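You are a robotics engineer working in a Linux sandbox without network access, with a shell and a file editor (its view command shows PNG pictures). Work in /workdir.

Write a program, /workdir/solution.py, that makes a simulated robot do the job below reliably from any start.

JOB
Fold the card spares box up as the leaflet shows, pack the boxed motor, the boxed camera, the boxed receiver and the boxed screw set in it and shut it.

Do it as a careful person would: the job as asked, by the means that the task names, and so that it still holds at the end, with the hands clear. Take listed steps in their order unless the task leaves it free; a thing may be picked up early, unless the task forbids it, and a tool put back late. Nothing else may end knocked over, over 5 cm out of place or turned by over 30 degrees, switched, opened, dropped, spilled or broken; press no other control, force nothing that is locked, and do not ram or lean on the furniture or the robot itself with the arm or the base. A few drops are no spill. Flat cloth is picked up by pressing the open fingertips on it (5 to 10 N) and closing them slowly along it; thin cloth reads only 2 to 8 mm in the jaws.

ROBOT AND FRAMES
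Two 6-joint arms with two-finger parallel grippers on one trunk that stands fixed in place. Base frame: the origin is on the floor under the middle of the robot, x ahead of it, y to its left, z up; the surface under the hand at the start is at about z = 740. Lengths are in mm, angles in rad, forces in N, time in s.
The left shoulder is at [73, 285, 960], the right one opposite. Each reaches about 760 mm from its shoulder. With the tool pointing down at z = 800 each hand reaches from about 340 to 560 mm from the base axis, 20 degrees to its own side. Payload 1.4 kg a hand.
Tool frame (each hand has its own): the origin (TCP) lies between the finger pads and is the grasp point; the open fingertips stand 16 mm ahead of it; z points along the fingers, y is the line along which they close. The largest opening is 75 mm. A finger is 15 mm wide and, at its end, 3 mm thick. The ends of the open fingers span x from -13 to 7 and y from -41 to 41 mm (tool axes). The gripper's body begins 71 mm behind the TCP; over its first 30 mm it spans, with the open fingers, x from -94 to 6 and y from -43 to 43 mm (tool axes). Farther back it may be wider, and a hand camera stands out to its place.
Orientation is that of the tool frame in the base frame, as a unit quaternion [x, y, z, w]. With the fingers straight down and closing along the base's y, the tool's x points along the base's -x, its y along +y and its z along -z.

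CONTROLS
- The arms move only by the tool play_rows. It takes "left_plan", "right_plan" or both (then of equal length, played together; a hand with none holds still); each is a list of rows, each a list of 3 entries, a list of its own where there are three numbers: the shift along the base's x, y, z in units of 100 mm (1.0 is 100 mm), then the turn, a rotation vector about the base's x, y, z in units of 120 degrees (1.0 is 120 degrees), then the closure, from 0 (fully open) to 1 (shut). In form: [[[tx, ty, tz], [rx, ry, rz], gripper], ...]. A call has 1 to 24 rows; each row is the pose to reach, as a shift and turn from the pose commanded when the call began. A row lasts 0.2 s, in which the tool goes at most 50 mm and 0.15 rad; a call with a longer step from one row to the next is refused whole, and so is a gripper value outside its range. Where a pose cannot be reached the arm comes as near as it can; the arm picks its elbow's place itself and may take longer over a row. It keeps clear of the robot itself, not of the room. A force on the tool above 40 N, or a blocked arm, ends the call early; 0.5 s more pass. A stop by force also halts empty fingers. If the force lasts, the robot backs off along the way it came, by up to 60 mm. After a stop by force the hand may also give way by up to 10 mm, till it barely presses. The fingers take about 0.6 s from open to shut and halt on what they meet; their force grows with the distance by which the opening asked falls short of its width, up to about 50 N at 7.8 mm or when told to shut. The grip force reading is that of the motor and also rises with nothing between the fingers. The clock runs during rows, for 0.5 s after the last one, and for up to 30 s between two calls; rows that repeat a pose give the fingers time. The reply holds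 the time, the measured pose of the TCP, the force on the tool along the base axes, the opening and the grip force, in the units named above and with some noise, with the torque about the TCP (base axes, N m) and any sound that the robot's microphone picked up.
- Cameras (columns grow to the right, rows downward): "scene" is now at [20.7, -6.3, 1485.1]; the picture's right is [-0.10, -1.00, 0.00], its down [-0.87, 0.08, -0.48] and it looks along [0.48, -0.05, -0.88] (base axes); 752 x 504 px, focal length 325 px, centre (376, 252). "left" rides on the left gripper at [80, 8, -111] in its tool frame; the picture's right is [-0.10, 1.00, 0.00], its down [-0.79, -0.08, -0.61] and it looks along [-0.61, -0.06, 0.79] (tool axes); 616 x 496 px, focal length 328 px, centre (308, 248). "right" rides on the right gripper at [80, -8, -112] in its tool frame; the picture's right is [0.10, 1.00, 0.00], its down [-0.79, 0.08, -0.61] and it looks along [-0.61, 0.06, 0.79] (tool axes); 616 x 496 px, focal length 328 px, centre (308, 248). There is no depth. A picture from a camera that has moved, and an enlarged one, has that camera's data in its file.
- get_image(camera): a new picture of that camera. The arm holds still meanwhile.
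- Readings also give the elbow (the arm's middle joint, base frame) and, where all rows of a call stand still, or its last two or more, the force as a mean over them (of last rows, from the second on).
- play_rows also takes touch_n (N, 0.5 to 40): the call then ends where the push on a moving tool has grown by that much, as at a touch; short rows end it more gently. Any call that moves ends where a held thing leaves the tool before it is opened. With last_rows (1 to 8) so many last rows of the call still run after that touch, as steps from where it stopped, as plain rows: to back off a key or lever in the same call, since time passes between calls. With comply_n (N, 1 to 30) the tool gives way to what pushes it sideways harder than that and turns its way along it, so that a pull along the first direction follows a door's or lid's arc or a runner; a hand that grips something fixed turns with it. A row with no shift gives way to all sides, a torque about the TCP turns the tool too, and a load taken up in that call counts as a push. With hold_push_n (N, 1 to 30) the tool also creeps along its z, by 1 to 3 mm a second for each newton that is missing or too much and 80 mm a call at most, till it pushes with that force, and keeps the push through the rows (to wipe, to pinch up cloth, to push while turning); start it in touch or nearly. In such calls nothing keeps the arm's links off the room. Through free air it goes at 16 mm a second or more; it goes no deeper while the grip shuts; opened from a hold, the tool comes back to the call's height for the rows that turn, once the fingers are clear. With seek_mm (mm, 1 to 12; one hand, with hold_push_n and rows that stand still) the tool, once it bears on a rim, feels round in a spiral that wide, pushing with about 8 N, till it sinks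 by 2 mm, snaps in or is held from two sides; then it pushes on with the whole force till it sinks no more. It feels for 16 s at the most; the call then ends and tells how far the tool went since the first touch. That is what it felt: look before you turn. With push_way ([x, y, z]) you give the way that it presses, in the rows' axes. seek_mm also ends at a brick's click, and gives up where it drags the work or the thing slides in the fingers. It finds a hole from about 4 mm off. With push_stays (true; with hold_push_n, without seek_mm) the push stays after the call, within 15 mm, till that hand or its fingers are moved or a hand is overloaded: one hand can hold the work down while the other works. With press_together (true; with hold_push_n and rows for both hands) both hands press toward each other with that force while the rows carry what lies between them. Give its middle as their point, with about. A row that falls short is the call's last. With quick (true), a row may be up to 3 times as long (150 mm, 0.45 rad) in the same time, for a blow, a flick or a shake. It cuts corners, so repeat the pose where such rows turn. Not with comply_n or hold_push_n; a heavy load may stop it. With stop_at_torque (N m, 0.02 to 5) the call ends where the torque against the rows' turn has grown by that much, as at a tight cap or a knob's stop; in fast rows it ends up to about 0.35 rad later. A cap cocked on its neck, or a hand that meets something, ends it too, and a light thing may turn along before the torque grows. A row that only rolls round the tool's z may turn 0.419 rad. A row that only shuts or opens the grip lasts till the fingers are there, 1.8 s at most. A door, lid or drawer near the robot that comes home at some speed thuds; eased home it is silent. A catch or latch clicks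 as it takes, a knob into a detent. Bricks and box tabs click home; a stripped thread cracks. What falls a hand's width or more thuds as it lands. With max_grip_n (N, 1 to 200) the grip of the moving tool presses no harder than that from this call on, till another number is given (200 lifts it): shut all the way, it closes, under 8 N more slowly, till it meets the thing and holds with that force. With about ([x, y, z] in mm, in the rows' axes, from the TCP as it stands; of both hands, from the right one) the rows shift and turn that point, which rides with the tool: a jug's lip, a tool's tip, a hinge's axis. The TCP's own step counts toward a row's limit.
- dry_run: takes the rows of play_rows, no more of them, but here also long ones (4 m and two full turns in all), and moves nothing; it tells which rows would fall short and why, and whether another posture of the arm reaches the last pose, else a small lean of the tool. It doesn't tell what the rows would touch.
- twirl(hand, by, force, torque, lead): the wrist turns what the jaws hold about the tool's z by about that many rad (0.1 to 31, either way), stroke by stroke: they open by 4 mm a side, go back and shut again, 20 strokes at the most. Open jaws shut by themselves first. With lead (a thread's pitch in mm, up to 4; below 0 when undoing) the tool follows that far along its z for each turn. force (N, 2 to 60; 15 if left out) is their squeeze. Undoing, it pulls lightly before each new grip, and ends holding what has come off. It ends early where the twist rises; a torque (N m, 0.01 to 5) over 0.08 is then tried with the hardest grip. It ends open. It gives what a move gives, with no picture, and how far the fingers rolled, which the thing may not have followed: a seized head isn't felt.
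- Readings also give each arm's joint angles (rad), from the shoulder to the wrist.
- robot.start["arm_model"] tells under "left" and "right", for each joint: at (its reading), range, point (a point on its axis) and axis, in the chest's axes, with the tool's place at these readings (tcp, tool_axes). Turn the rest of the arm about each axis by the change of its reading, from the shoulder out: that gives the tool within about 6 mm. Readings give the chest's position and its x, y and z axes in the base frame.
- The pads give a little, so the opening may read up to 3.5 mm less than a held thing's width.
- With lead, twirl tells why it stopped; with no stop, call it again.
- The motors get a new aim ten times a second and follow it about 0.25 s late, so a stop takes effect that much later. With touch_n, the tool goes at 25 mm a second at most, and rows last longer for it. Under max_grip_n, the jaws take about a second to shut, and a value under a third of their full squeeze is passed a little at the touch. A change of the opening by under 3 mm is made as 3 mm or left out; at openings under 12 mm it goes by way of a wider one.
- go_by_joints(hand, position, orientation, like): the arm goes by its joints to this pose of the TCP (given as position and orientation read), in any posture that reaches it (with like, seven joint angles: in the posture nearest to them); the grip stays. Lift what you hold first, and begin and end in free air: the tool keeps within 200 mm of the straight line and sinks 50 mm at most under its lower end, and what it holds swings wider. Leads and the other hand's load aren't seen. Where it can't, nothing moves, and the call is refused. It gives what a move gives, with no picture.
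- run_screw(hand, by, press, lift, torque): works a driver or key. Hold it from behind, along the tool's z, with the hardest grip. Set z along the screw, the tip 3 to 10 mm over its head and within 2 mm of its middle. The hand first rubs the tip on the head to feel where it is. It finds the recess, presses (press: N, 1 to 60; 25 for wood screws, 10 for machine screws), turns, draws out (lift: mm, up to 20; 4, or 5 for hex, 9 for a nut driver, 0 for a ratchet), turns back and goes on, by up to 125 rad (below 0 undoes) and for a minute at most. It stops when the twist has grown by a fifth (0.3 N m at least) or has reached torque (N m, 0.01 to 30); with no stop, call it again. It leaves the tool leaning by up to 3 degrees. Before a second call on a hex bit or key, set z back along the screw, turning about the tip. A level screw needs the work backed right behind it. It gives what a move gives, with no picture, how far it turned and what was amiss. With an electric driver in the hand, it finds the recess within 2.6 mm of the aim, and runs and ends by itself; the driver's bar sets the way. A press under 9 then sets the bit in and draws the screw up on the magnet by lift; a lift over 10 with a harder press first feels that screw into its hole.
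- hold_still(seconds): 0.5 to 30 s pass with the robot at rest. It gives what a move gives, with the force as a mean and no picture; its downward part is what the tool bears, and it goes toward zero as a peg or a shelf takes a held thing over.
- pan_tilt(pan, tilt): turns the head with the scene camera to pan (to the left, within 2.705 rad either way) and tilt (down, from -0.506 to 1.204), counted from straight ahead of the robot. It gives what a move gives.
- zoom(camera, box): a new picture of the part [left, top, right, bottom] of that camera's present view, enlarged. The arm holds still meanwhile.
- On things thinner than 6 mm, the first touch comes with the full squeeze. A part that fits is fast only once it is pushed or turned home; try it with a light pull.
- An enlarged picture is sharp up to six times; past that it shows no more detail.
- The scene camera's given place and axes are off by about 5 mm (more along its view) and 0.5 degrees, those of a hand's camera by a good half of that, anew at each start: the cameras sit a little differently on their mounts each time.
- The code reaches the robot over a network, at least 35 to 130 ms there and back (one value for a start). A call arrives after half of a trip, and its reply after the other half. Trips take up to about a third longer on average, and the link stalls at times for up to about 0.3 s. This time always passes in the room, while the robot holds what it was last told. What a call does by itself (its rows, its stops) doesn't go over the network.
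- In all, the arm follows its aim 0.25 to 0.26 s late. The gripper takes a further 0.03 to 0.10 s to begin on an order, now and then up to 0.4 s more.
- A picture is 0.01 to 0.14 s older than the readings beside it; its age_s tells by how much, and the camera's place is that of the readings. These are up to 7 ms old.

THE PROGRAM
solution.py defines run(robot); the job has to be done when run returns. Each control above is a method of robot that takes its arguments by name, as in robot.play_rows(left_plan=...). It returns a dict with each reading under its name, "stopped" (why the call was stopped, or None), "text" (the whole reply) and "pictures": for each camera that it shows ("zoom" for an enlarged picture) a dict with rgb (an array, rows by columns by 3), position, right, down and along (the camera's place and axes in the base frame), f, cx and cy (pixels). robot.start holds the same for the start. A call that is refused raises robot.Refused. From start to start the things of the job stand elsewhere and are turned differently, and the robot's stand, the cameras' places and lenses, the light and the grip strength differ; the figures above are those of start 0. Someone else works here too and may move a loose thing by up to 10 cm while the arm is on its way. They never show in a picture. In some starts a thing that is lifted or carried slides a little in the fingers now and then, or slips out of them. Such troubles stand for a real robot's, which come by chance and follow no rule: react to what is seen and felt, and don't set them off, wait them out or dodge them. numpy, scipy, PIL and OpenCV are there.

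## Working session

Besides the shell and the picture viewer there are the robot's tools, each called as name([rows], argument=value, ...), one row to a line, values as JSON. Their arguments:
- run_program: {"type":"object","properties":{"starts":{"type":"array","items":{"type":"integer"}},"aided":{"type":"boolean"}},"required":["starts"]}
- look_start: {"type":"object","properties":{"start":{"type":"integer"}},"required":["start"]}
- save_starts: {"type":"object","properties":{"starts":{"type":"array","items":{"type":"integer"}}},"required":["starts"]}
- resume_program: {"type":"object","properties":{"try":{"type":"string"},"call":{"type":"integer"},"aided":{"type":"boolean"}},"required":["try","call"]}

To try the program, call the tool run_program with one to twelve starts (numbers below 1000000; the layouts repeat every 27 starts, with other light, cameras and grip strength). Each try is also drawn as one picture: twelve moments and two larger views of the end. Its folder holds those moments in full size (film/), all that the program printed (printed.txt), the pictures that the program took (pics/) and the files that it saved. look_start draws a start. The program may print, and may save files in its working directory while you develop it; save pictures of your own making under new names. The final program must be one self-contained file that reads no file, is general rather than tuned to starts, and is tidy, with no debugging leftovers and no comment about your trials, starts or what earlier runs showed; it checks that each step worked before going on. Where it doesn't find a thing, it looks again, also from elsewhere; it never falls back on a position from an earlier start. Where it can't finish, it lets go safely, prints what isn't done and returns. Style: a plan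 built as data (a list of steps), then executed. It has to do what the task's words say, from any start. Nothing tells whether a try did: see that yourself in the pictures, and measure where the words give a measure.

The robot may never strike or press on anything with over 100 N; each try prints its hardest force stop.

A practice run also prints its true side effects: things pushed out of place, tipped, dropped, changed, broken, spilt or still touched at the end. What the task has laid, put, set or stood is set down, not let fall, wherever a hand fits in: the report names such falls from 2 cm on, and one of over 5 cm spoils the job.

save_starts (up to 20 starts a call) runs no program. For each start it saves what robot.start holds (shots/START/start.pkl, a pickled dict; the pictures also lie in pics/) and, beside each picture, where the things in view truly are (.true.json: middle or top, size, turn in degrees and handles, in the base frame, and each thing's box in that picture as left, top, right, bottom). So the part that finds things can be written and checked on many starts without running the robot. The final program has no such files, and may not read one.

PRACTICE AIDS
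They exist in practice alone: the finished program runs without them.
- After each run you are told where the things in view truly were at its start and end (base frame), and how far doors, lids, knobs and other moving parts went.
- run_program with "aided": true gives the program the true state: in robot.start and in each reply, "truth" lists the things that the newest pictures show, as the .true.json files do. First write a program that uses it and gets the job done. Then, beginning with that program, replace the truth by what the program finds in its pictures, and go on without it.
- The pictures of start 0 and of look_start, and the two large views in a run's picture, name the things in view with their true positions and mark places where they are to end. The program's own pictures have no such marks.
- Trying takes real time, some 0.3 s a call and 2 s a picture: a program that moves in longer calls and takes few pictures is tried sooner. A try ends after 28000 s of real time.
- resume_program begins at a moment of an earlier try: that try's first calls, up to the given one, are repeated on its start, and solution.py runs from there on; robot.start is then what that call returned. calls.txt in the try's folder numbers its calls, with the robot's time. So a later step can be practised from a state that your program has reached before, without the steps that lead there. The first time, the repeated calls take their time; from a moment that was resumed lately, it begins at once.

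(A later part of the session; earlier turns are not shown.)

run_program(starts=[27,29,35,36,45,47,48,50], aided=true)

```text
start 27: the program ran to its end; ended at 123 s after 83 calls; force stops 0; side effects: none; picture: runs/057_start27/film.png
truly, at the start (base frame, mm): card spares box middle [415.0, 50.0, 741.0], turned -67.0 degrees; boxed motor middle [338.0, -191.0, 759.0], turned -84.0 degrees; card spares box inside top [416.0, 50.0, 743.0], turned -67.0 degrees; boxed camera middle [354.0, -279.0, 758.0], turned -76.0 degrees; boxed receiver middle [429.0, -176.0, 754.0], turned -83.0 degrees; boxed screw set middle [445.0, -265.0, 755.0], turned -76.0 degrees; card spares box wall top middle [300.0, 0.0, 741.0], turned to -0.0 degrees (shut 90.0, open 0.0); card spares box inner wall middle [277.0, -10.0, 741.0], turned to 0.0 degrees (shut 90.0, open 0.0); card spares box front wall middle [324.0, 10.0, 741.0], turned to -0.0 degrees (shut 90.0, open 0.0); card spares box left front ear middle [274.0, 119.0, 741.0], turned to -0.0 degrees (shut 90.0, open 0.0); card spares box left side middle [368.0, 159.0, 741.0], turned to 0.0 degrees (shut 90.0, open 0.0); card spares box right front ear middle [368.0, -100.0, 741.0], turned to -0.0 degrees (shut 90.0, open 0.0); order tray middle [392.0, -228.0, 745.0], turned -80.0 degrees; card spares box right side middle [462.0, -60.0, 741.0], turned to 0.0 degrees (shut 90.0, open 0.0); card spares box back wall middle [506.0, 89.0, 741.0], turned to -0.0 degrees (shut 90.0, open 0.0); card spares box left back ear middle [459.0, 198.0, 741.0], turned to 0.0 degrees (shut 90.0, open 0.0)
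truly, at the end (base frame, mm): card spares box middle [392.0, 49.0, 742.0], turned -85.0 degrees; boxed motor middle [338.0, -191.0, 759.0], turned -84.0 degrees; card spares box inside top [394.0, 49.0, 743.0], turned -85.0 degrees; boxed camera middle [354.0, -279.0, 758.0], turned -76.0 degrees; boxed receiver middle [429.0, -176.0, 754.0], turned -83.0 degrees; boxed screw set middle [445.0, -265.0, 755.0], turned -76.0 degrees; order tray middle [392.0, -228.0, 745.0], turned -80.0 degrees; card spares box left front ear middle [281.0, 160.0, 742.0], turned to 0.1 degrees (shut 90.0, open 0.0); card spares box left side middle [382.0, 168.0, 742.0], turned to 0.0 degrees (shut 90.0, open 0.0); card spares box left back ear middle [481.0, 175.0, 742.0], turned to 0.1 degrees (shut 90.0, open 0.0); card spares box right front ear middle [300.0, -78.0, 742.0], turned to 0.0 degrees (shut 90.0, open 0.0); card spares box front wall middle [293.0, 41.0, 742.0], turned to 0.1 degrees (shut 90.0, open 0.0); card spares box wall top middle [267.0, 39.0, 742.0], turned to -0.0 degrees (shut 90.0, open 0.0); card spares box inner wall middle [242.0, 37.0, 742.0], turned to -0.0 degrees (shut 90.0, open 0.0); landing pad middle [607.0, -363.0, 764.0], its own corners [[616.0, -369.0, 741.0], [533.0, -275.0, 750.0], [596.0, -312.0, 830.0], [711.0, -477.0, 741.0]], 19% lying open; card spares box right side middle [401.0, -70.0, 742.0], turned to 0.0 degrees (shut 90.0, open 0.0)
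truly, parts that move: card spares box wall top turns from 90 (shut) to 0 (open) degrees: -0 at the start, -0 to -0 on the way, -0 at the end; card spares box inner wall turns from 90 (shut) to 0 (open) degrees: 0 at the start, 0 to 0 on the way, -0 at the end; card spares box front wall turns from 90 (shut) to 0 (open) degrees: -0 at the start, -0 to 0.1 on the way, 0.1 at the end; card spares box left front ear turns from 90 (shut) to 0 (open) degrees: -0 at the start, -0 to 0.1 on the way, 0.1 at the end; card spares box left side turns from 90 (shut) to 0 (open) degrees: 0 at the start, 0 to 0 on the way, 0 at the end; card spares box right front ear turns from 90 (shut) to 0 (open) degrees: -0 at the start, -0 to -0 on the way, 0 at the end; card spares box right side turns from 90 (shut) to 0 (open) degrees: 0 at the start, 0 to 0 on the way, 0 at the end; card spares box back wall turns from 90 (shut) to 0 (open) degrees: -0 at the start, -0 to -0 on the way, 0 at the end

start 29: the program ran to its end; ended at 139 s after 93 calls; force stops 0; side effects: none; picture: runs/057_start29/film.png
truly, at the start (base frame, mm): card spares box middle [474.0, 155.0, 741.0], turned -65.0 degrees; boxed motor middle [394.0, -116.0, 759.0], turned -90.0 degrees; card spares box inside top [475.0, 155.0, 743.0], turned -65.0 degrees; boxed camera middle [401.0, -206.0, 758.0], turned -82.0 degrees; boxed receiver middle [486.0, -112.0, 754.0], turned -89.0 degrees; boxed screw set middle [492.0, -202.0, 755.0], turned -82.0 degrees; order tray middle [443.0, -159.0, 745.0], turned -86.0 degrees; card spares box inner wall middle [337.0, 91.0, 741.0], turned to 0.0 degrees (shut 90.0, open 0.0); card spares box wall top middle [360.0, 102.0, 741.0],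 turned to -0.0 degrees (shut 90.0, open 0.0); card spares box front wall middle [384.0, 112.0, 741.0], turned to -0.0 degrees (shut 90.0, open 0.0); card spares box left front ear middle [331.0, 219.0, 741.0], turned to -0.0 degrees (shut 90.0, open 0.0); card spares box right front ear middle [432.0, 4.0, 741.0], turned to -0.0 degrees (shut 90.0, open 0.0); card spares box left side middle [423.0, 262.0, 741.0], turned to 0.0 degrees (shut 90.0, open 0.0); card spares box right side middle [524.0, 47.0, 741.0], turned to 0.0 degrees (shut 90.0, open 0.0); landing pad middle [657.0, -313.0, 764.0], its own corners [[666.0, -319.0, 741.0], [583.0, -225.0, 750.0], [646.0, -262.0, 830.0], [761.0, -427.0, 741.0]], 19% lying open; card spares box back wall middle [564.0, 197.0, 741.0], turned to -0.0 degrees (shut 90.0, open 0.0)
truly, at the end (base frame, mm): card spares box middle [470.0, 152.0, 742.0], turned -66.0 degrees; boxed motor middle [394.0, -116.0, 759.0], turned -90.0 degrees; card spares box inside top [472.0, 153.0, 743.0], turned -66.0 degrees; boxed camera middle [401.0, -206.0, 758.0], turned -82.0 degrees; boxed receiver middle [486.0, -112.0, 754.0], turned -89.0 degrees; boxed screw set middle [492.0, -202.0, 755.0], turned -82.0 degrees; card spares box left front ear middle [328.0, 219.0, 742.0], turned to 0.0 degrees (shut 90.0, open 0.0); card spares box left side middle [421.0, 261.0, 742.0], turned to -0.0 degrees (shut 90.0, open 0.0); card spares box left back ear middle [511.0, 301.0, 742.0], turned to 0.0 degrees (shut 90.0, open 0.0); card spares box front wall middle [379.0, 112.0, 742.0], turned to 0.0 degrees (shut 90.0, open 0.0); card spares box wall top middle [356.0, 101.0, 742.0], turned to -0.0 degrees (shut 90.0, open 0.0); order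 tray middle [443.0, -159.0, 745.0], turned -86.0 degrees; card spares box inner wall middle [333.0, 91.0, 742.0], turned to -0.0 degrees (shut 90.0, open 0.0); card spares box back wall middle [561.0, 193.0, 742.0], turned to -0.0 degrees (shut 90.0, open 0.0); card spares box left lid wing middle [604.0, 332.0, 741.0], turned to 0.0 degrees (shut 90.0, open 0.0); landing pad middle [657.0, -313.0, 764.0], its own corners [[666.0, -319.0, 741.0], [583.0, -225.0, 750.0], [646.0, -262.0, 830.0], [761.0, -427.0, 741.0]], 19% lying open
truly, parts that move: card spares box inner wall turns from 90 (shut) to 0 (open) degrees: 0 at the start, 0 to 0 on the way, -0 at the end; card spares box wall top turns from 90 (shut) to 0 (open) degrees: -0 at the start, -0 to -0 on the way, -0 at the end; card spares box front wall turns from 90 (shut) to 0 (open) degrees: -0 at the start, -0 to -0 on the way, 0 at the end; card spares box left front ear turns from 90 (shut) to 0 (open) degrees: -0 at the start, -0 to -0 on the way, 0 at the end; card spares box right front ear turns from 90 (shut) to 0 (open) degrees: -0 at the start, -0 to -0 on the way, 0 at the end; card spares box left side turns from 90 (shut) to 0 (open) degrees: 0 at the start, 0 to 0 on the way, -0 at the end; card spares box right side turns from 90 (shut) to 0 (open) degrees: 0 at the start, 0 to 0 on the way, -0 at the end; card spares box back wall turns from 90 (shut) to 0 (open) degrees: -0 at the start, -0 to -0 on the way, -0 at the end
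lay the blank straight: stopped in row 11 (right hand): the arm was blocked (hand on something outside); the commanded pose is now the measured one
lay the blank straight: stopped in row 11 (right hand): the arm was blocked (hand on something outside); the commanded pose is now the measured one
lay the blank straight: stopped in row 11 (right hand): the arm was blocked (hand on something outside); the commanded pose is now the measured one

start 35: the program ran to its end; ended at 372 s after 195 calls; force stops 0; side effects: none; picture: runs/057_start35/film.png
truly, at the start (base frame, mm): card spares box middle [455.0, 180.0, 741.0], turned -101.0 degrees; boxed motor middle [348.0, -44.0, 759.0], turned -96.0 degrees; card spares box inside top [457.0, 179.0, 743.0], turned -101.0 degrees; boxed camera middle [345.0, -134.0, 758.0], turned -88.0 degrees; boxed receiver middle [440.0, -50.0, 754.0], turned -96.0 degrees; boxed screw set middle [437.0, -140.0, 755.0], turned -88.0 degrees; order tray middle [393.0, -92.0, 745.0], turned -92.0 degrees; card spares box inner wall middle [307.0, 207.0, 741.0], turned to 0.0 degrees (shut 90.0, open 0.0); card spares box wall top middle [332.0, 202.0, 741.0], turned to -0.0 degrees (shut 90.0, open 0.0); card spares box front wall middle [358.0, 198.0, 741.0], turned to -0.0 degrees (shut 90.0, open 0.0); card spares box right front ear middle [333.0, 81.0, 741.0], turned to -0.0 degrees (shut 90.0, open 0.0); card spares box right side middle [433.0, 62.0, 741.0], turned to 0.0 degrees (shut 90.0, open 0.0); card spares box left front ear middle [377.0, 315.0, 741.0], turned to -0.0 degrees (shut 90.0, open 0.0); card spares box right back ear middle [530.0, 45.0, 741.0], turned to 0.0 degrees (shut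 90.0, open 0.0); card spares box left side middle [477.0, 297.0, 741.0], turned to 0.0 degrees (shut 90.0, open 0.0); card spares box back wall middle [553.0, 161.0, 741.0], turned to -0.0 degrees (shut 90.0, open 0.0)
truly, at the end (base frame, mm): card spares box middle [396.0, 156.0, 741.0], turned -101.0 degrees; boxed motor middle [348.0, -44.0, 759.0], turned -96.0 degrees; card spares box inside top [397.0, 156.0, 743.0], turned -101.0 degrees; boxed camera middle [345.0, -134.0, 758.0], turned -88.0 degrees; boxed receiver middle [440.0, -50.0, 754.0], turned -96.0 degrees; boxed screw set middle [437.0, -140.0, 755.0], turned -88.0 degrees; card spares box left front ear middle [331.0, 244.0, 769.0], turned to 75.2 degrees (shut 90.0, open 0.0); card spares box left side middle [415.0, 256.0, 764.0], turned to 78.1 degrees (shut 90.0, open 0.0); card spares box wall top middle [273.0, 180.0, 742.0], turned to 0.0 degrees (shut 90.0, open 0.0); card spares box front wall middle [298.0, 175.0, 742.0], turned to 0.0 degrees (shut 90.0, open 0.0); card spares box inner wall middle [248.0, 185.0, 742.0], turned to -0.0 degrees (shut 90.0, open 0.0); card spares box left back ear middle [512.0, 242.0, 762.0], turned to -11.4 degrees (shut 90.0, open 0.0); card spares box right front ear middle [307.0, 102.0, 766.0], turned to 84.0 degrees (shut 90.0, open 0.0); order tray middle [393.0, -92.0, 745.0], turned -92.0 degrees; card spares box right side middle [377.0, 60.0, 764.0], turned to 85.3 degrees (shut 90.0, open 0.0); card spares box back wall middle [493.0, 137.0, 742.0], turned to 2.2 degrees (shut 90.0, open 0.0)
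truly, parts that move: card spares box inner wall turns from 90 (shut) to 0 (open) degrees: 0 at the start, 0 to 0 on the way, -0 at the end; card spares box wall top turns from 90 (shut) to 0 (open) degrees: -0 at the start, -0 to -0 on the way, 0 at the end; card spares box front wall turns from 90 (shut) to 0 (open) degrees: -0 at the start, -0 to 7.4 on the way, 0 at the end; card spares box right front ear turns from 90 (shut) to 0 (open) degrees: -0 at the start, -27.1 to 159.6 on the way, 84 at the end; card spares box right side turns from 90 (shut) to 0 (open) degrees: 0 at the start, 0 to 147.3 on the way, 85.3 at the end; card spares box left front ear turns from 90 (shut) to 0 (open) degrees: -0 at the start, -24.3 to 144 on the way, 75.2 at the end; card spares box right back ear turns from 90 (shut) to 0 (open) degrees: 0 at the start, -27.6 to 0.9 on the way, -13.2 at the end; card spares box left side turns from 90 (shut) to 0 (open) degrees: 0 at the start, 0 to 146.4 on the way, 78.1 at the end
fold the left back ear in: stopped in row 11 (right hand): the arm was blocked (hand on something outside); the commanded pose is now the measured one
fold the left back ear in: stopped in row 11 (right hand): the arm was blocked (hand on something outside); the commanded pose is now the measured one
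fold the left back ear in: stopped in row 11 (right hand): the arm was blocked (hand on something outside); the commanded pose is now the measured one

start 36: the program ran to its end; ended at 122 s after 87 calls; force stops 0; side effects: none; picture: runs/057_start36/film.png
truly, at the start (base frame, mm): card spares box middle [368.0, 89.0, 741.0], turned -88.0 degrees; boxed motor middle [225.0, -135.0, 759.0], turned -100.0 degrees; card spares box inside top [369.0, 89.0, 743.0], turned -88.0 degrees; boxed camera middle [215.0, -224.0, 758.0], turned -93.0 degrees; boxed receiver middle [316.0, -147.0, 754.0], turned -100.0 degrees; boxed screw set middle [306.0, -236.0, 755.0], turned -92.0 degrees; card spares box right front ear middle [271.0, -34.0, 741.0], turned to -0.0 degrees (shut 90.0, open 0.0); card spares box front wall middle [269.0, 85.0, 741.0], turned to -0.0 degrees (shut 90.0, open 0.0); card spares box wall top middle [243.0, 84.0, 741.0], turned to -0.0 degrees (shut 90.0, open 0.0); card spares box inner wall middle [217.0, 83.0, 741.0], turned to 0.0 degrees (shut 90.0, open 0.0); card spares box right side middle [373.0, -30.0, 741.0], turned to 0.0 degrees (shut 90.0, open 0.0); order tray middle [265.0, -185.0, 745.0], turned -96.0 degrees; card spares box left front ear middle [261.0, 204.0, 741.0], turned to -0.0 degrees (shut 90.0, open 0.0); card spares box right back ear middle [471.0, -26.0, 741.0], turned to 0.0 degrees (shut 90.0, open 0.0); card spares box back wall middle [467.0, 93.0, 741.0], turned to -0.0 degrees (shut 90.0, open 0.0); card spares box left side middle [363.0, 208.0, 741.0], turned to 0.0 degrees (shut 90.0, open 0.0)
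truly, at the end (base frame, mm): card spares box middle [366.0, 89.0, 742.0], turned -92.0 degrees; boxed motor middle [225.0, -135.0, 759.0], turned -100.0 degrees; card spares box inside top [368.0, 89.0, 743.0], turned -92.0 degrees; boxed camera middle [215.0, -224.0, 758.0], turned -93.0 degrees; boxed receiver middle [316.0, -147.0, 754.0], turned -100.0 degrees; boxed screw set middle [306.0, -236.0, 755.0], turned -92.0 degrees; card spares box left front ear middle [268.0, 211.0, 742.0], turned to 0.0 degrees (shut 90.0, open 0.0); card spares box left side middle [370.0, 208.0, 742.0], turned to -0.0 degrees (shut 90.0, open 0.0); order tray middle [265.0, -185.0, 745.0], turned -96.0 degrees; landing pad middle [507.0, -363.0, 764.0], its own corners [[516.0, -369.0, 741.0], [433.0, -275.0, 750.0], [496.0, -312.0, 830.0], [611.0, -477.0, 741.0]], 19% lying open; card spares box left back ear middle [468.0, 205.0, 742.0], turned to 0.0 degrees (shut 90.0, open 0.0); card spares box front wall middle [267.0, 92.0, 742.0], turned to 0.0 degrees (shut 90.0, open 0.0); card spares box wall top middle [241.0, 93.0, 742.0], turned to -0.0 degrees (shut 90.0, open 0.0); blue club t-shirt middle [542.0, 526.0, 779.0], its own corners (two of the hem, then the upper outer ends) [[547.0, 607.0, 746.0], [565.0, 531.0, 745.0], [444.0, 510.0, 745.0], [615.0, 587.0, 747.0]], the middle of its top edge [489.0, 434.0, 746.0], 17% lying open; card spares box inner wall middle [216.0, 93.0, 742.0], turned to -0.0 degrees (shut 90.0, open 0.0); shirt tub middle [532.0, 535.0, 782.0], turned 180.0 degrees
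truly, parts that move: card spares box right front ear turns from 90 (shut) to 0 (open) degrees: -0 at the start, -0 to -0 on the way, 0 at the end; card spares box front wall turns from 90 (shut) to 0 (open) degrees: -0 at the start, -0 to -0 on the way, 0 at the end; card spares box wall top turns from 90 (shut) to 0 (open) degrees: -0 at the start, -0 to -0 on the way, -0 at the end; card spares box inner wall turns from 90 (shut) to 0 (open) degrees: 0 at the start, 0 to 0 on the way, -0 at the end; card spares box right side turns from 90 (shut) to 0 (open) degrees: 0 at the start, 0 to 0 on the way, -0 at the end; card spares box left front ear turns from 90 (shut) to 0 (open) degrees: -0 at the start, -0 to -0 on the way, 0 at the end; card spares box right back ear turns from 90 (shut) to 0 (open) degrees: 0 at the start, 0 to 0 on the way, 0 at the end; card spares box back wall turns from 90 (shut) to 0 (open) degrees: -0 at the start, -0 to -0 on the way, -0 at the end

start 45: the program ran to its end; ended at 141 s after 93 calls; force stops 0; side effects: none; picture: runs/057_start45/film.png
truly, at the start (base frame, mm): card spares box middle [478.0, 154.0, 741.0], turned -83.0 degrees; boxed motor middle [397.0, -89.0, 759.0], turned -95.0 degrees; card spares box inside top [480.0, 155.0, 743.0], turned -83.0 degrees; boxed camera middle [395.0, -179.0, 758.0], turned -88.0 degrees; boxed receiver middle [489.0, -94.0, 754.0], turned -95.0 degrees; boxed screw set middle [486.0, -184.0, 755.0], turned -88.0 degrees; card spares box inner wall middle [329.0, 135.0, 741.0], turned to 0.0 degrees (shut 90.0, open 0.0); card spares box wall top middle [354.0, 138.0, 741.0], turned to -0.0 degrees (shut 90.0, open 0.0); card spares box front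 wall middle [379.0, 142.0, 741.0], turned to -0.0 degrees (shut 90.0, open 0.0); order tray middle [442.0, -137.0, 745.0], turned -92.0 degrees; card spares box right front ear middle [392.0, 23.0, 741.0], turned to -0.0 degrees (shut 90.0, open 0.0); card spares box left front ear middle [362.0, 259.0, 741.0], turned to -0.0 degrees (shut 90.0, open 0.0); card spares box right side middle [493.0, 36.0, 741.0], turned to 0.0 degrees (shut 90.0, open 0.0); card spares box left side middle [462.0, 273.0, 741.0], turned to 0.0 degrees (shut 90.0, open 0.0); card spares box back wall middle [576.0, 167.0, 741.0], turned to -0.0 degrees (shut 90.0, open 0.0); card spares box right back ear middle [591.0, 49.0, 741.0], turned to 0.0 degrees (shut 90.0, open 0.0)
truly, at the end (base frame, mm): card spares box middle [476.0, 153.0, 742.0], turned -83.0 degrees; boxed motor middle [397.0, -89.0, 759.0], turned -95.0 degrees; card spares box inside top [478.0, 153.0, 743.0], turned -83.0 degrees; boxed camera middle [395.0, -179.0, 758.0], turned -88.0 degrees; boxed receiver middle [489.0, -94.0, 754.0], turned -95.0 degrees; boxed screw set middle [486.0, -184.0, 755.0], turned -88.0 degrees; card spares box left front ear middle [361.0, 259.0, 742.0], turned to 0.0 degrees (shut 90.0, open 0.0); card spares box left side middle [462.0, 271.0, 741.0], turned to -0.0 degrees (shut 90.0, open 0.0); card spares box inner wall middle [327.0, 135.0, 742.0], turned to -0.0 degrees (shut 90.0, open 0.0); card spares box wall top middle [352.0, 138.0, 742.0], turned to -0.0 degrees (shut 90.0, open 0.0); card spares box front wall middle [378.0, 141.0, 742.0], turned to 0.0 degrees (shut 90.0, open 0.0); order tray middle [442.0, -137.0, 745.0], turned -92.0 degrees; card spares box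 left back ear middle [560.0, 283.0, 742.0], turned to 0.0 degrees (shut 90.0, open 0.0); card spares box back wall middle [575.0, 165.0, 742.0], turned to -0.0 degrees (shut 90.0, open 0.0); card spares box right front ear middle [390.0, 23.0, 742.0], turned to 0.0 degrees (shut 90.0, open 0.0); landing pad middle [657.0, -313.0, 764.0], its own corners [[666.0, -319.0, 741.0], [583.0, -225.0, 750.0], [646.0, -262.0, 830.0], [761.0, -427.0, 741.0]], 19% lying open
truly, parts that move: card spares box inner wall turns from 90 (shut) to 0 (open) degrees: 0 at the start, 0 to 0 on the way, -0 at the end; card spares box wall top turns from 90 (shut) to 0 (open) degrees: -0 at the start, -0 to -0 on the way, -0 at the end; card spares box front wall turns from 90 (shut) to 0 (open) degrees: -0 at the start, -0 to -0 on the way, 0 at the end; card spares box right front ear turns from 90 (shut) to 0 (open) degrees: -0 at the start, -0 to -0 on the way, 0 at the end; card spares box left front ear turns from 90 (shut) to 0 (open) degrees: -0 at the start, -0 to -0 on the way, 0 at the end; card spares box right side turns from 90 (shut) to 0 (open) degrees: 0 at the start, 0 to 0 on the way, 0 at the end; card spares box left side turns from 90 (shut) to 0 (open) degrees: 0 at the start, 0 to 0 on the way, -0 at the end; card spares box back wall turns from 90 (shut) to 0 (open) degrees: -0 at the start, -0 to -0 on the way, -0 at the end
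lay the blank straight: stopped in row 11 (right hand): the arm was blocked (hand on something outside); the commanded pose is now the measured one
lay the blank straight: stopped in row 11 (right hand): the arm was blocked (hand on something outside); the commanded pose is now the measured one
lay the blank straight: stopped in row 11 (right hand): the arm was blocked (hand on something outside); the commanded pose is now the measured one

start 47: the program ran to its end; ended at 128 s after 85 calls; force stops 0; side effects: none; picture: runs/057_start47/film.png
truly, at the start (base frame, mm): card spares box middle [363.0, 84.0, 741.0], turned -64.0 degrees; boxed motor middle [214.0, -157.0, 759.0], turned -88.0 degrees; card spares box inside top [365.0, 85.0, 743.0], turned -64.0 degrees; boxed camera middle [224.0, -247.0, 758.0], turned -80.0 degrees; boxed receiver middle [306.0, -149.0, 754.0], turned -87.0 degrees; boxed screw set middle [316.0, -238.0, 755.0], turned -80.0 degrees; card spares box wall top middle [250.0, 30.0, 741.0], turned to -0.0 degrees (shut 90.0, open 0.0); card spares box front wall middle [274.0, 41.0, 741.0], turned to -0.0 degrees (shut 90.0, open 0.0); card spares box inner wall middle [227.0, 19.0, 741.0], turned to 0.0 degrees (shut 90.0, open 0.0); card spares box right front ear middle [323.0, -67.0, 741.0], turned to -0.0 degrees (shut 90.0, open 0.0); order tray middle [265.0, -198.0, 745.0], turned -84.0 degrees; card spares box left front ear middle [220.0, 147.0, 741.0], turned to -0.0 degrees (shut 90.0, open 0.0); card spares box right side middle [415.0, -23.0, 741.0], turned to 0.0 degrees (shut 90.0, open 0.0); card spares box left side middle [311.0, 192.0, 741.0], turned to 0.0 degrees (shut 90.0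, open 0.0); card spares box back wall middle [453.0, 127.0, 741.0], turned to -0.0 degrees (shut 90.0, open 0.0); landing pad middle [507.0, -363.0, 764.0], its own corners [[516.0, -369.0, 741.0], [433.0, -275.0, 750.0], [496.0, -312.0, 830.0], [611.0, -477.0, 741.0]], 19% lying open
truly, at the end (base frame, mm): card spares box middle [353.0, 76.0, 741.0], turned -85.0 degrees; boxed motor middle [214.0, -157.0, 759.0], turned -88.0 degrees; card spares box inside top [355.0, 76.0, 743.0], turned -85.0 degrees; boxed camera middle [224.0, -247.0, 758.0], turned -80.0 degrees; boxed receiver middle [306.0, -149.0, 754.0], turned -87.0 degrees; boxed screw set middle [316.0, -238.0, 755.0], turned -80.0 degrees; order tray middle [265.0, -198.0, 745.0], turned -84.0 degrees; card spares box left side middle [342.0, 194.0, 741.0], turned to -0.0 degrees (shut 90.0, open 0.0); card spares box left front ear middle [241.0, 185.0, 742.0], turned to 0.1 degrees (shut 90.0, open 0.0); landing pad middle [507.0, -363.0, 764.0], its own corners [[516.0, -369.0, 741.0], [433.0, -275.0, 750.0], [496.0, -312.0, 830.0], [611.0, -477.0, 741.0]], 19% lying open; card spares box left back ear middle [440.0, 203.0, 742.0], turned to 0.2 degrees (shut 90.0, open 0.0); blue club t-shirt middle [542.0, 526.0, 779.0], its own corners (two of the hem, then the upper outer ends) [[547.0, 607.0, 746.0], [565.0, 531.0, 745.0], [444.0, 510.0, 745.0], [615.0, 587.0, 747.0]], the middle of its top edge [489.0, 434.0, 746.0], 17% lying open; card spares box front wall middle [254.0, 66.0, 742.0], turned to 0.1 degrees (shut 90.0, open 0.0); card spares box left lid wing middle [538.0, 202.0, 742.0], turned to 0.0 degrees (shut 90.0, open 0.0); shirt tub middle [532.0, 535.0, 782.0], turned 180.0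 degrees; card spares box right front ear middle [263.0, -52.0, 742.0], turned to 0.0 degrees (shut 90.0, open 0.0)
truly, parts that move: card spares box wall top turns from 90 (shut) to 0 (open) degrees: -0 at the start, -0 to -0 on the way, -0 at the end; card spares box front wall turns from 90 (shut) to 0 (open) degrees: -0 at the start, -0 to 0.1 on the way, 0.1 at the end; card spares box inner wall turns from 90 (shut) to 0 (open) degrees: 0 at the start, 0 to 0 on the way, 0 at the end; card spares box right front ear turns from 90 (shut) to 0 (open) degrees: -0 at the start, -0 to -0 on the way, 0 at the end; card spares box left front ear turns from 90 (shut) to 0 (open) degrees: -0 at the start, -0 to 0.1 on the way, 0.1 at the end; card spares box right side turns from 90 (shut) to 0 (open) degrees: 0 at the start, 0 to 0 on the way, 0 at the end; card spares box left side turns from 90 (shut) to 0 (open) degrees: 0 at the start, 0 to 0 on the way, -0 at the end; card spares box back wall turns from 90 (shut) to 0 (open) degrees: -0 at the start, -0 to -0 on the way, 0 at the end

start 48: the program ran to its end; ended at 386 s after 209 calls; force stops 0; side effects: none; picture: runs/057_start48/film.png
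truly, at the start (base frame, mm): card spares box middle [414.0, 203.0, 741.0], turned -99.0 degrees; boxed motor middle [284.0, -38.0, 759.0], turned -101.0 degrees; card spares box inside top [416.0, 202.0, 743.0], turned -99.0 degrees; boxed camera middle [273.0, -127.0, 758.0], turned -93.0 degrees; boxed receiver middle [375.0, -51.0, 754.0], turned -101.0 degrees; boxed screw set middle [364.0, -141.0, 755.0], turned -93.0 degrees; order tray middle [324.0, -89.0, 745.0], turned -97.0 degrees; card spares box front wall middle [316.0, 218.0, 741.0], turned to -0.0 degrees (shut 90.0, open 0.0); card spares box wall top middle [290.0, 223.0, 741.0], turned to -0.0 degrees (shut 90.0, open 0.0); card spares box inner wall middle [265.0, 227.0, 741.0], turned to 0.0 degrees (shut 90.0, open 0.0); card spares box right front ear middle [294.0, 101.0, 741.0], turned to -0.0 degrees (shut 90.0, open 0.0); card spares box right side middle [395.0, 85.0, 741.0], turned to 0.0 degrees (shut 90.0, open 0.0); card spares box left front ear middle [333.0, 336.0, 741.0], turned to -0.0 degrees (shut 90.0, open 0.0); card spares box left side middle [433.0, 320.0, 741.0], turned to 0.0 degrees (shut 90.0, open 0.0); card spares box back wall middle [512.0, 187.0, 741.0], turned to -0.0 degrees (shut 90.0, open 0.0); card spares box right back ear middle [492.0, 69.0, 741.0], turned to 0.0 degrees (shut 90.0, open 0.0)
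truly, at the end (base frame, mm): card spares box middle [390.0, 177.0, 741.0], turned -98.0 degrees; boxed motor middle [284.0, -38.0, 759.0], turned -101.0 degrees; card spares box inside top [392.0, 177.0, 743.0], turned -98.0 degrees; boxed camera middle [273.0, -127.0, 758.0], turned -93.0 degrees; boxed receiver middle [375.0, -51.0, 754.0], turned -101.0 degrees; boxed screw set middle [364.0, -141.0, 755.0], turned -93.0 degrees; card spares box left front ear middle [321.0, 262.0, 770.0], turned to 77.1 degrees (shut 90.0, open 0.0); card spares box left side middle [404.0, 278.0, 764.0], turned to 77.3 degrees (shut 90.0, open 0.0); card spares box wall top middle [266.0, 195.0, 742.0], turned to 0.0 degrees (shut 90.0, open 0.0); card spares box front wall middle [292.0, 191.0, 742.0], turned to 0.0 degrees (shut 90.0, open 0.0); card spares box inner wall middle [241.0, 198.0, 742.0], turned to -0.0 degrees (shut 90.0, open 0.0); card spares box left back ear middle [502.0, 269.0, 762.0], turned to -11.7 degrees (shut 90.0, open 0.0); card spares box right front ear middle [304.0, 118.0, 767.0], turned to 81.6 degrees (shut 90.0, open 0.0); landing pad middle [557.0, -263.0, 764.0], its own corners [[566.0, -269.0, 741.0], [483.0, -175.0, 750.0], [546.0, -212.0, 830.0], [661.0, -377.0, 741.0]], 19% lying open; order tray middle [324.0, -89.0, 745.0], turned -97.0 degrees; card spares box right side middle [376.0, 80.0, 764.0], turned to 84.7 degrees (shut 90.0, open 0.0)
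truly, parts that move: card spares box front wall turns from 90 (shut) to 0 (open) degrees: -0 at the start, -0 to 7.3 on the way, 0 at the end; card spares box wall top turns from 90 (shut) to 0 (open) degrees: -0 at the start, -0 to -0 on the way, 0 at the end; card spares box inner wall turns from 90 (shut) to 0 (open) degrees: 0 at the start, 0 to 0 on the way, -0 at the end; card spares box right front ear turns from 90 (shut) to 0 (open) degrees: -0 at the start, -26.9 to 155.8 on the way, 81.6 at the end; card spares box right side turns from 90 (shut) to 0 (open) degrees: 0 at the start, 0 to 147.3 on the way, 84.7 at the end; card spares box left front ear turns from 90 (shut) to 0 (open) degrees: -0 at the start, -24.7 to 147.5 on the way, 77.1 at the end; card spares box left side turns from 90 (shut) to 0 (open) degrees: 0 at the start, 0 to 146.6 on the way, 77.3 at the end; card spares box back wall turns from 90 (shut) to 0 (open) degrees: -0 at the start, -0 to 18.3 on the way, 2 at the end
fold the left back ear in: stopped in row 11 (right hand): the arm was blocked (hand on something outside); the commanded pose is now the measured one
fold the left back ear in: stopped in row 11 (right hand): the arm was blocked (hand on something outside); the commanded pose is now the measured one
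fold the left back ear in: stopped in row 11 (right hand): the arm was blocked (hand on something outside); the commanded pose is now the measured one

start 50: the program ran to its end; ended at 1167 s after 674 calls; force stops 1, the hardest at 40 N; side effects: none; picture: runs/057_start50/film.png
truly, at the start (base frame, mm): card spares box middle [451.0, 51.0, 741.0], turned -94.0 degrees; boxed motor middle [341.0, -156.0, 759.0], turned -106.0 degrees; card spares box inside top [453.0, 51.0, 743.0], turned -94.0 degrees; boxed camera middle [322.0, -244.0, 758.0], turned -99.0 degrees; boxed receiver middle [431.0, -178.0, 754.0], turned -106.0 degrees; boxed screw set middle [411.0, -266.0, 755.0], turned -99.0 degrees; card spares box inner wall middle [301.0, 62.0, 741.0], turned to 0.0 degrees (shut 90.0, open 0.0); card spares box wall top middle [326.0, 61.0, 741.0], turned to -0.0 degrees (shut 90.0, open 0.0); card spares box front wall middle [352.0, 59.0, 741.0], turned to -0.0 degrees (shut 90.0, open 0.0); card spares box right front ear middle [341.0, -60.0, 741.0], turned to -0.0 degrees (shut 90.0, open 0.0); card spares box left front ear middle [359.0, 177.0, 741.0], turned to -0.0 degrees (shut 90.0, open 0.0); card spares box right side middle [442.0, -68.0, 741.0], turned to 0.0 degrees (shut 90.0, open 0.0); order tray middle [376.0, -211.0, 745.0], turned -103.0 degrees; card spares box left side middle [460.0, 170.0, 741.0], turned to 0.0 degrees (shut 90.0, open 0.0); card spares box back wall middle [550.0, 43.0, 741.0], turned to -0.0 degrees (shut 90.0, open 0.0); card spares box right back ear middle [540.0, -75.0, 741.0], turned to 0.0 degrees (shut 90.0, open 0.0)
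truly, at the end (base frame, mm): card spares box middle [430.0, 15.0, 741.0], turned -109.0 degrees; boxed motor middle [409.0, 51.0, 758.0], turned -114.0 degrees; card spares box inside top [432.0, 15.0, 743.0], turned -109.0 degrees; boxed camera middle [398.0, -10.0, 757.0], turned -110.0 degrees; boxed receiver middle [475.0, 44.0, 753.0], turned -109.0 degrees; boxed screw set middle [449.0, -29.0, 754.0], turned -110.0 degrees; order tray middle [376.0, -211.0, 745.0], turned -103.0 degrees; card spares box right lid wing middle [464.0, -94.0, 844.0], turned to 88.5 degrees (shut 90.0, open 0.0); card spares box left front ear middle [383.0, 104.0, 764.0], turned to 89.6 degrees (shut 90.0, open 0.0); card spares box right side middle [399.0, -76.0, 764.0], turned to 89.8 degrees (shut 90.0, open 0.0); card spares box left side middle [462.0, 107.0, 764.0], turned to 89.8 degrees (shut 90.0, open 0.0); card spares box wall top middle [361.0, 39.0, 786.0], turned to 94.9 degrees (shut 90.0, open 0.0); card spares box left lid wing middle [524.0, 81.0, 844.0], turned to 88.1 degrees (shut 90.0, open 0.0); card spares box front wall middle [358.0, 40.0, 764.0], turned to 89.4 degrees (shut 90.0, open 0.0); landing pad middle [607.0, -363.0, 764.0], its own corners [[616.0, -369.0, 741.0], [533.0, -275.0, 750.0], [596.0, -312.0, 830.0], [711.0, -477.0, 741.0]], 19% lying open; card spares box inner wall middle [364.0, 38.0, 764.0], turned to 84.2 degrees (shut 90.0, open 0.0)
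truly, parts that move: card spares box inner wall turns from 90 (shut) to 0 (open) degrees: 0 at the start, 0 to 98.2 on the way, 84.2 at the end; card spares box wall top turns from 90 (shut) to 0 (open) degrees: -0 at the start, -0 to 98.1 on the way, 94.9 at the end; card spares box front wall turns from 90 (shut) to 0 (open) degrees: -0 at the start, -0 to 97.6 on the way, 89.4 at the end; card spares box right front ear turns from 90 (shut) to 0 (open) degrees: -0 at the start, -25.3 to 157.9 on the way, 89.6 at the end; card spares box left front ear turns from 90 (shut) to 0 (open) degrees: -0 at the start, -20.8 to 140.9 on the way, 89.6 at the end; card spares box right side turns from 90 (shut) to 0 (open) degrees: 0 at the start, 0 to 146.8 on the way, 89.8 at the end; card spares box left side turns from 90 (shut) to 0 (open) degrees: 0 at the start, 0 to 145.1 on the way, 89.8 at the end; card spares box back wall turns from 90 (shut) to 0 (open) degrees: -0 at the start, -0 to 90.7 on the way, 40.2 at the end
roll the inner wall over: stopped in row 4 (left hand): the force on the tool passed its limit at 40 N (the readings are from after the stop); the commanded pose is now the measured one
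```

```bash
cd /workdir; mkdir -p keep/057; for s in 35 48 50; do cp -r runs/057_start$s keep/057/; done; for s in 27 29 36 47; do echo "== $s"; dev/oo 057_start$s | cut -c1-200; done
```

```text
== 27
blank [423. 64.] 22.50 off [ 8. 14.] -0.48 tray [ 397.7 -213.8] -97.95
left misfit [0.7 0.8 1. 1. 0.4 1.1 0.5 0.2]
right misfit [1.7 1.2 1.1 1.1 0.8 1.4 0.6 0.6]
43 LOOK | 415,50,741 -67 0 |
M lay the blank straight 0
56 LOOK | 405,45,742 -76 0 |
M lay the blank straight 1
69 LOOK | 394,48,741 -84 0 |
M lay the blank straight 2
82 LOOK | 392,49,742 -85 0 |
LEFT ['lay the blank straight']
M end
== 29
blank [477. 163.] 25.00 off [3. 8.] 0.15 tray [ 446.8 -151.1] -44.35
left misfit [0.8 1.1 0.7 0.9 1. 1.7 1.2 1.5]
right misfit [1.4 0.9 1. 1.1 0.7 1.1 1.1 1.1]
44 LOOK | 474,155,741 -65 0 |
M lay the blank straight 0
 # 48 stopped in row 11 (right hand): the arm was blocked (hand on something outside); the commanded pose is now the measured one
FAILED lay the blank straight stopped in row 11 (right hand): the arm was blocked (hand on something outside); the commanded pose is now the measured one
60 LOOK | 473,154,742 -65 0 |
M lay the blank straight 1
 # 64 stopped in row 11 (right hand): the arm was blocked (hand on something outside); the commanded pose is now the measured one
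FAILED lay the blank straight stopped in row 11 (right hand): the arm was blocked (hand on something outside); the commanded pose is now the measured one
76 LOOK | 472,153,742 -65 0 |
M lay the blank straight 2
 # 80 stopped in row 11 (right hand): the arm was blocked (hand on something outside); the commanded pose is now the measured one
FAILED lay the blank straight stopped in row 11 (right hand): the arm was blocked (hand on something outside); the commanded pose is now the measured one
92 LOOK | 470,152,742 -66 0 |
LEFT ['lay the blank straight']
M end
== 36
blank [360. 88.] 2.50 off [-8. -1.] 0.31 tray [ 258.5 -186.5] -76.64
left misfit [0.5 0.7 0.8 0.8 0.6 0.9 0.4 0.6]
right misfit [1.4 1.1 0.8 1.4 1.5 1.7 0.8 0.7]
44 LOOK | 368,89,741 -88 0 |
M lay the blank straight 0
58 LOOK | 366,89,742 -91 0 |
M lay the blank straight 1
72 LOOK | 366,89,742 -91 0 |
M lay the blank straight 2
86 LOOK | 366,89,742 -92 0 |
LEFT ['lay the blank straight']
M end
== 47
blank [366. 79.] 25.00 off [ 3. -5.] -0.69 tray [ 264.6 -201.8] -91.89
left misfit [0.4 0.6 1.1 1.1 0.4 1. 0.5 0.4]
right misfit [0.8 1.2 0.7 0.8 0.6 0.9 0.8 0.7]
45 LOOK | 363,84,741 -64 0 |
M lay the blank straight 0
58 LOOK | 354,76,742 -80 0 |
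M lay the blank straight 1
71 LOOK | 353,76,742 -84 0 |
M lay the blank straight 2
84 LOOK | 353,76,741 -85 0 |
LEFT ['lay the blank straight']
M end
```

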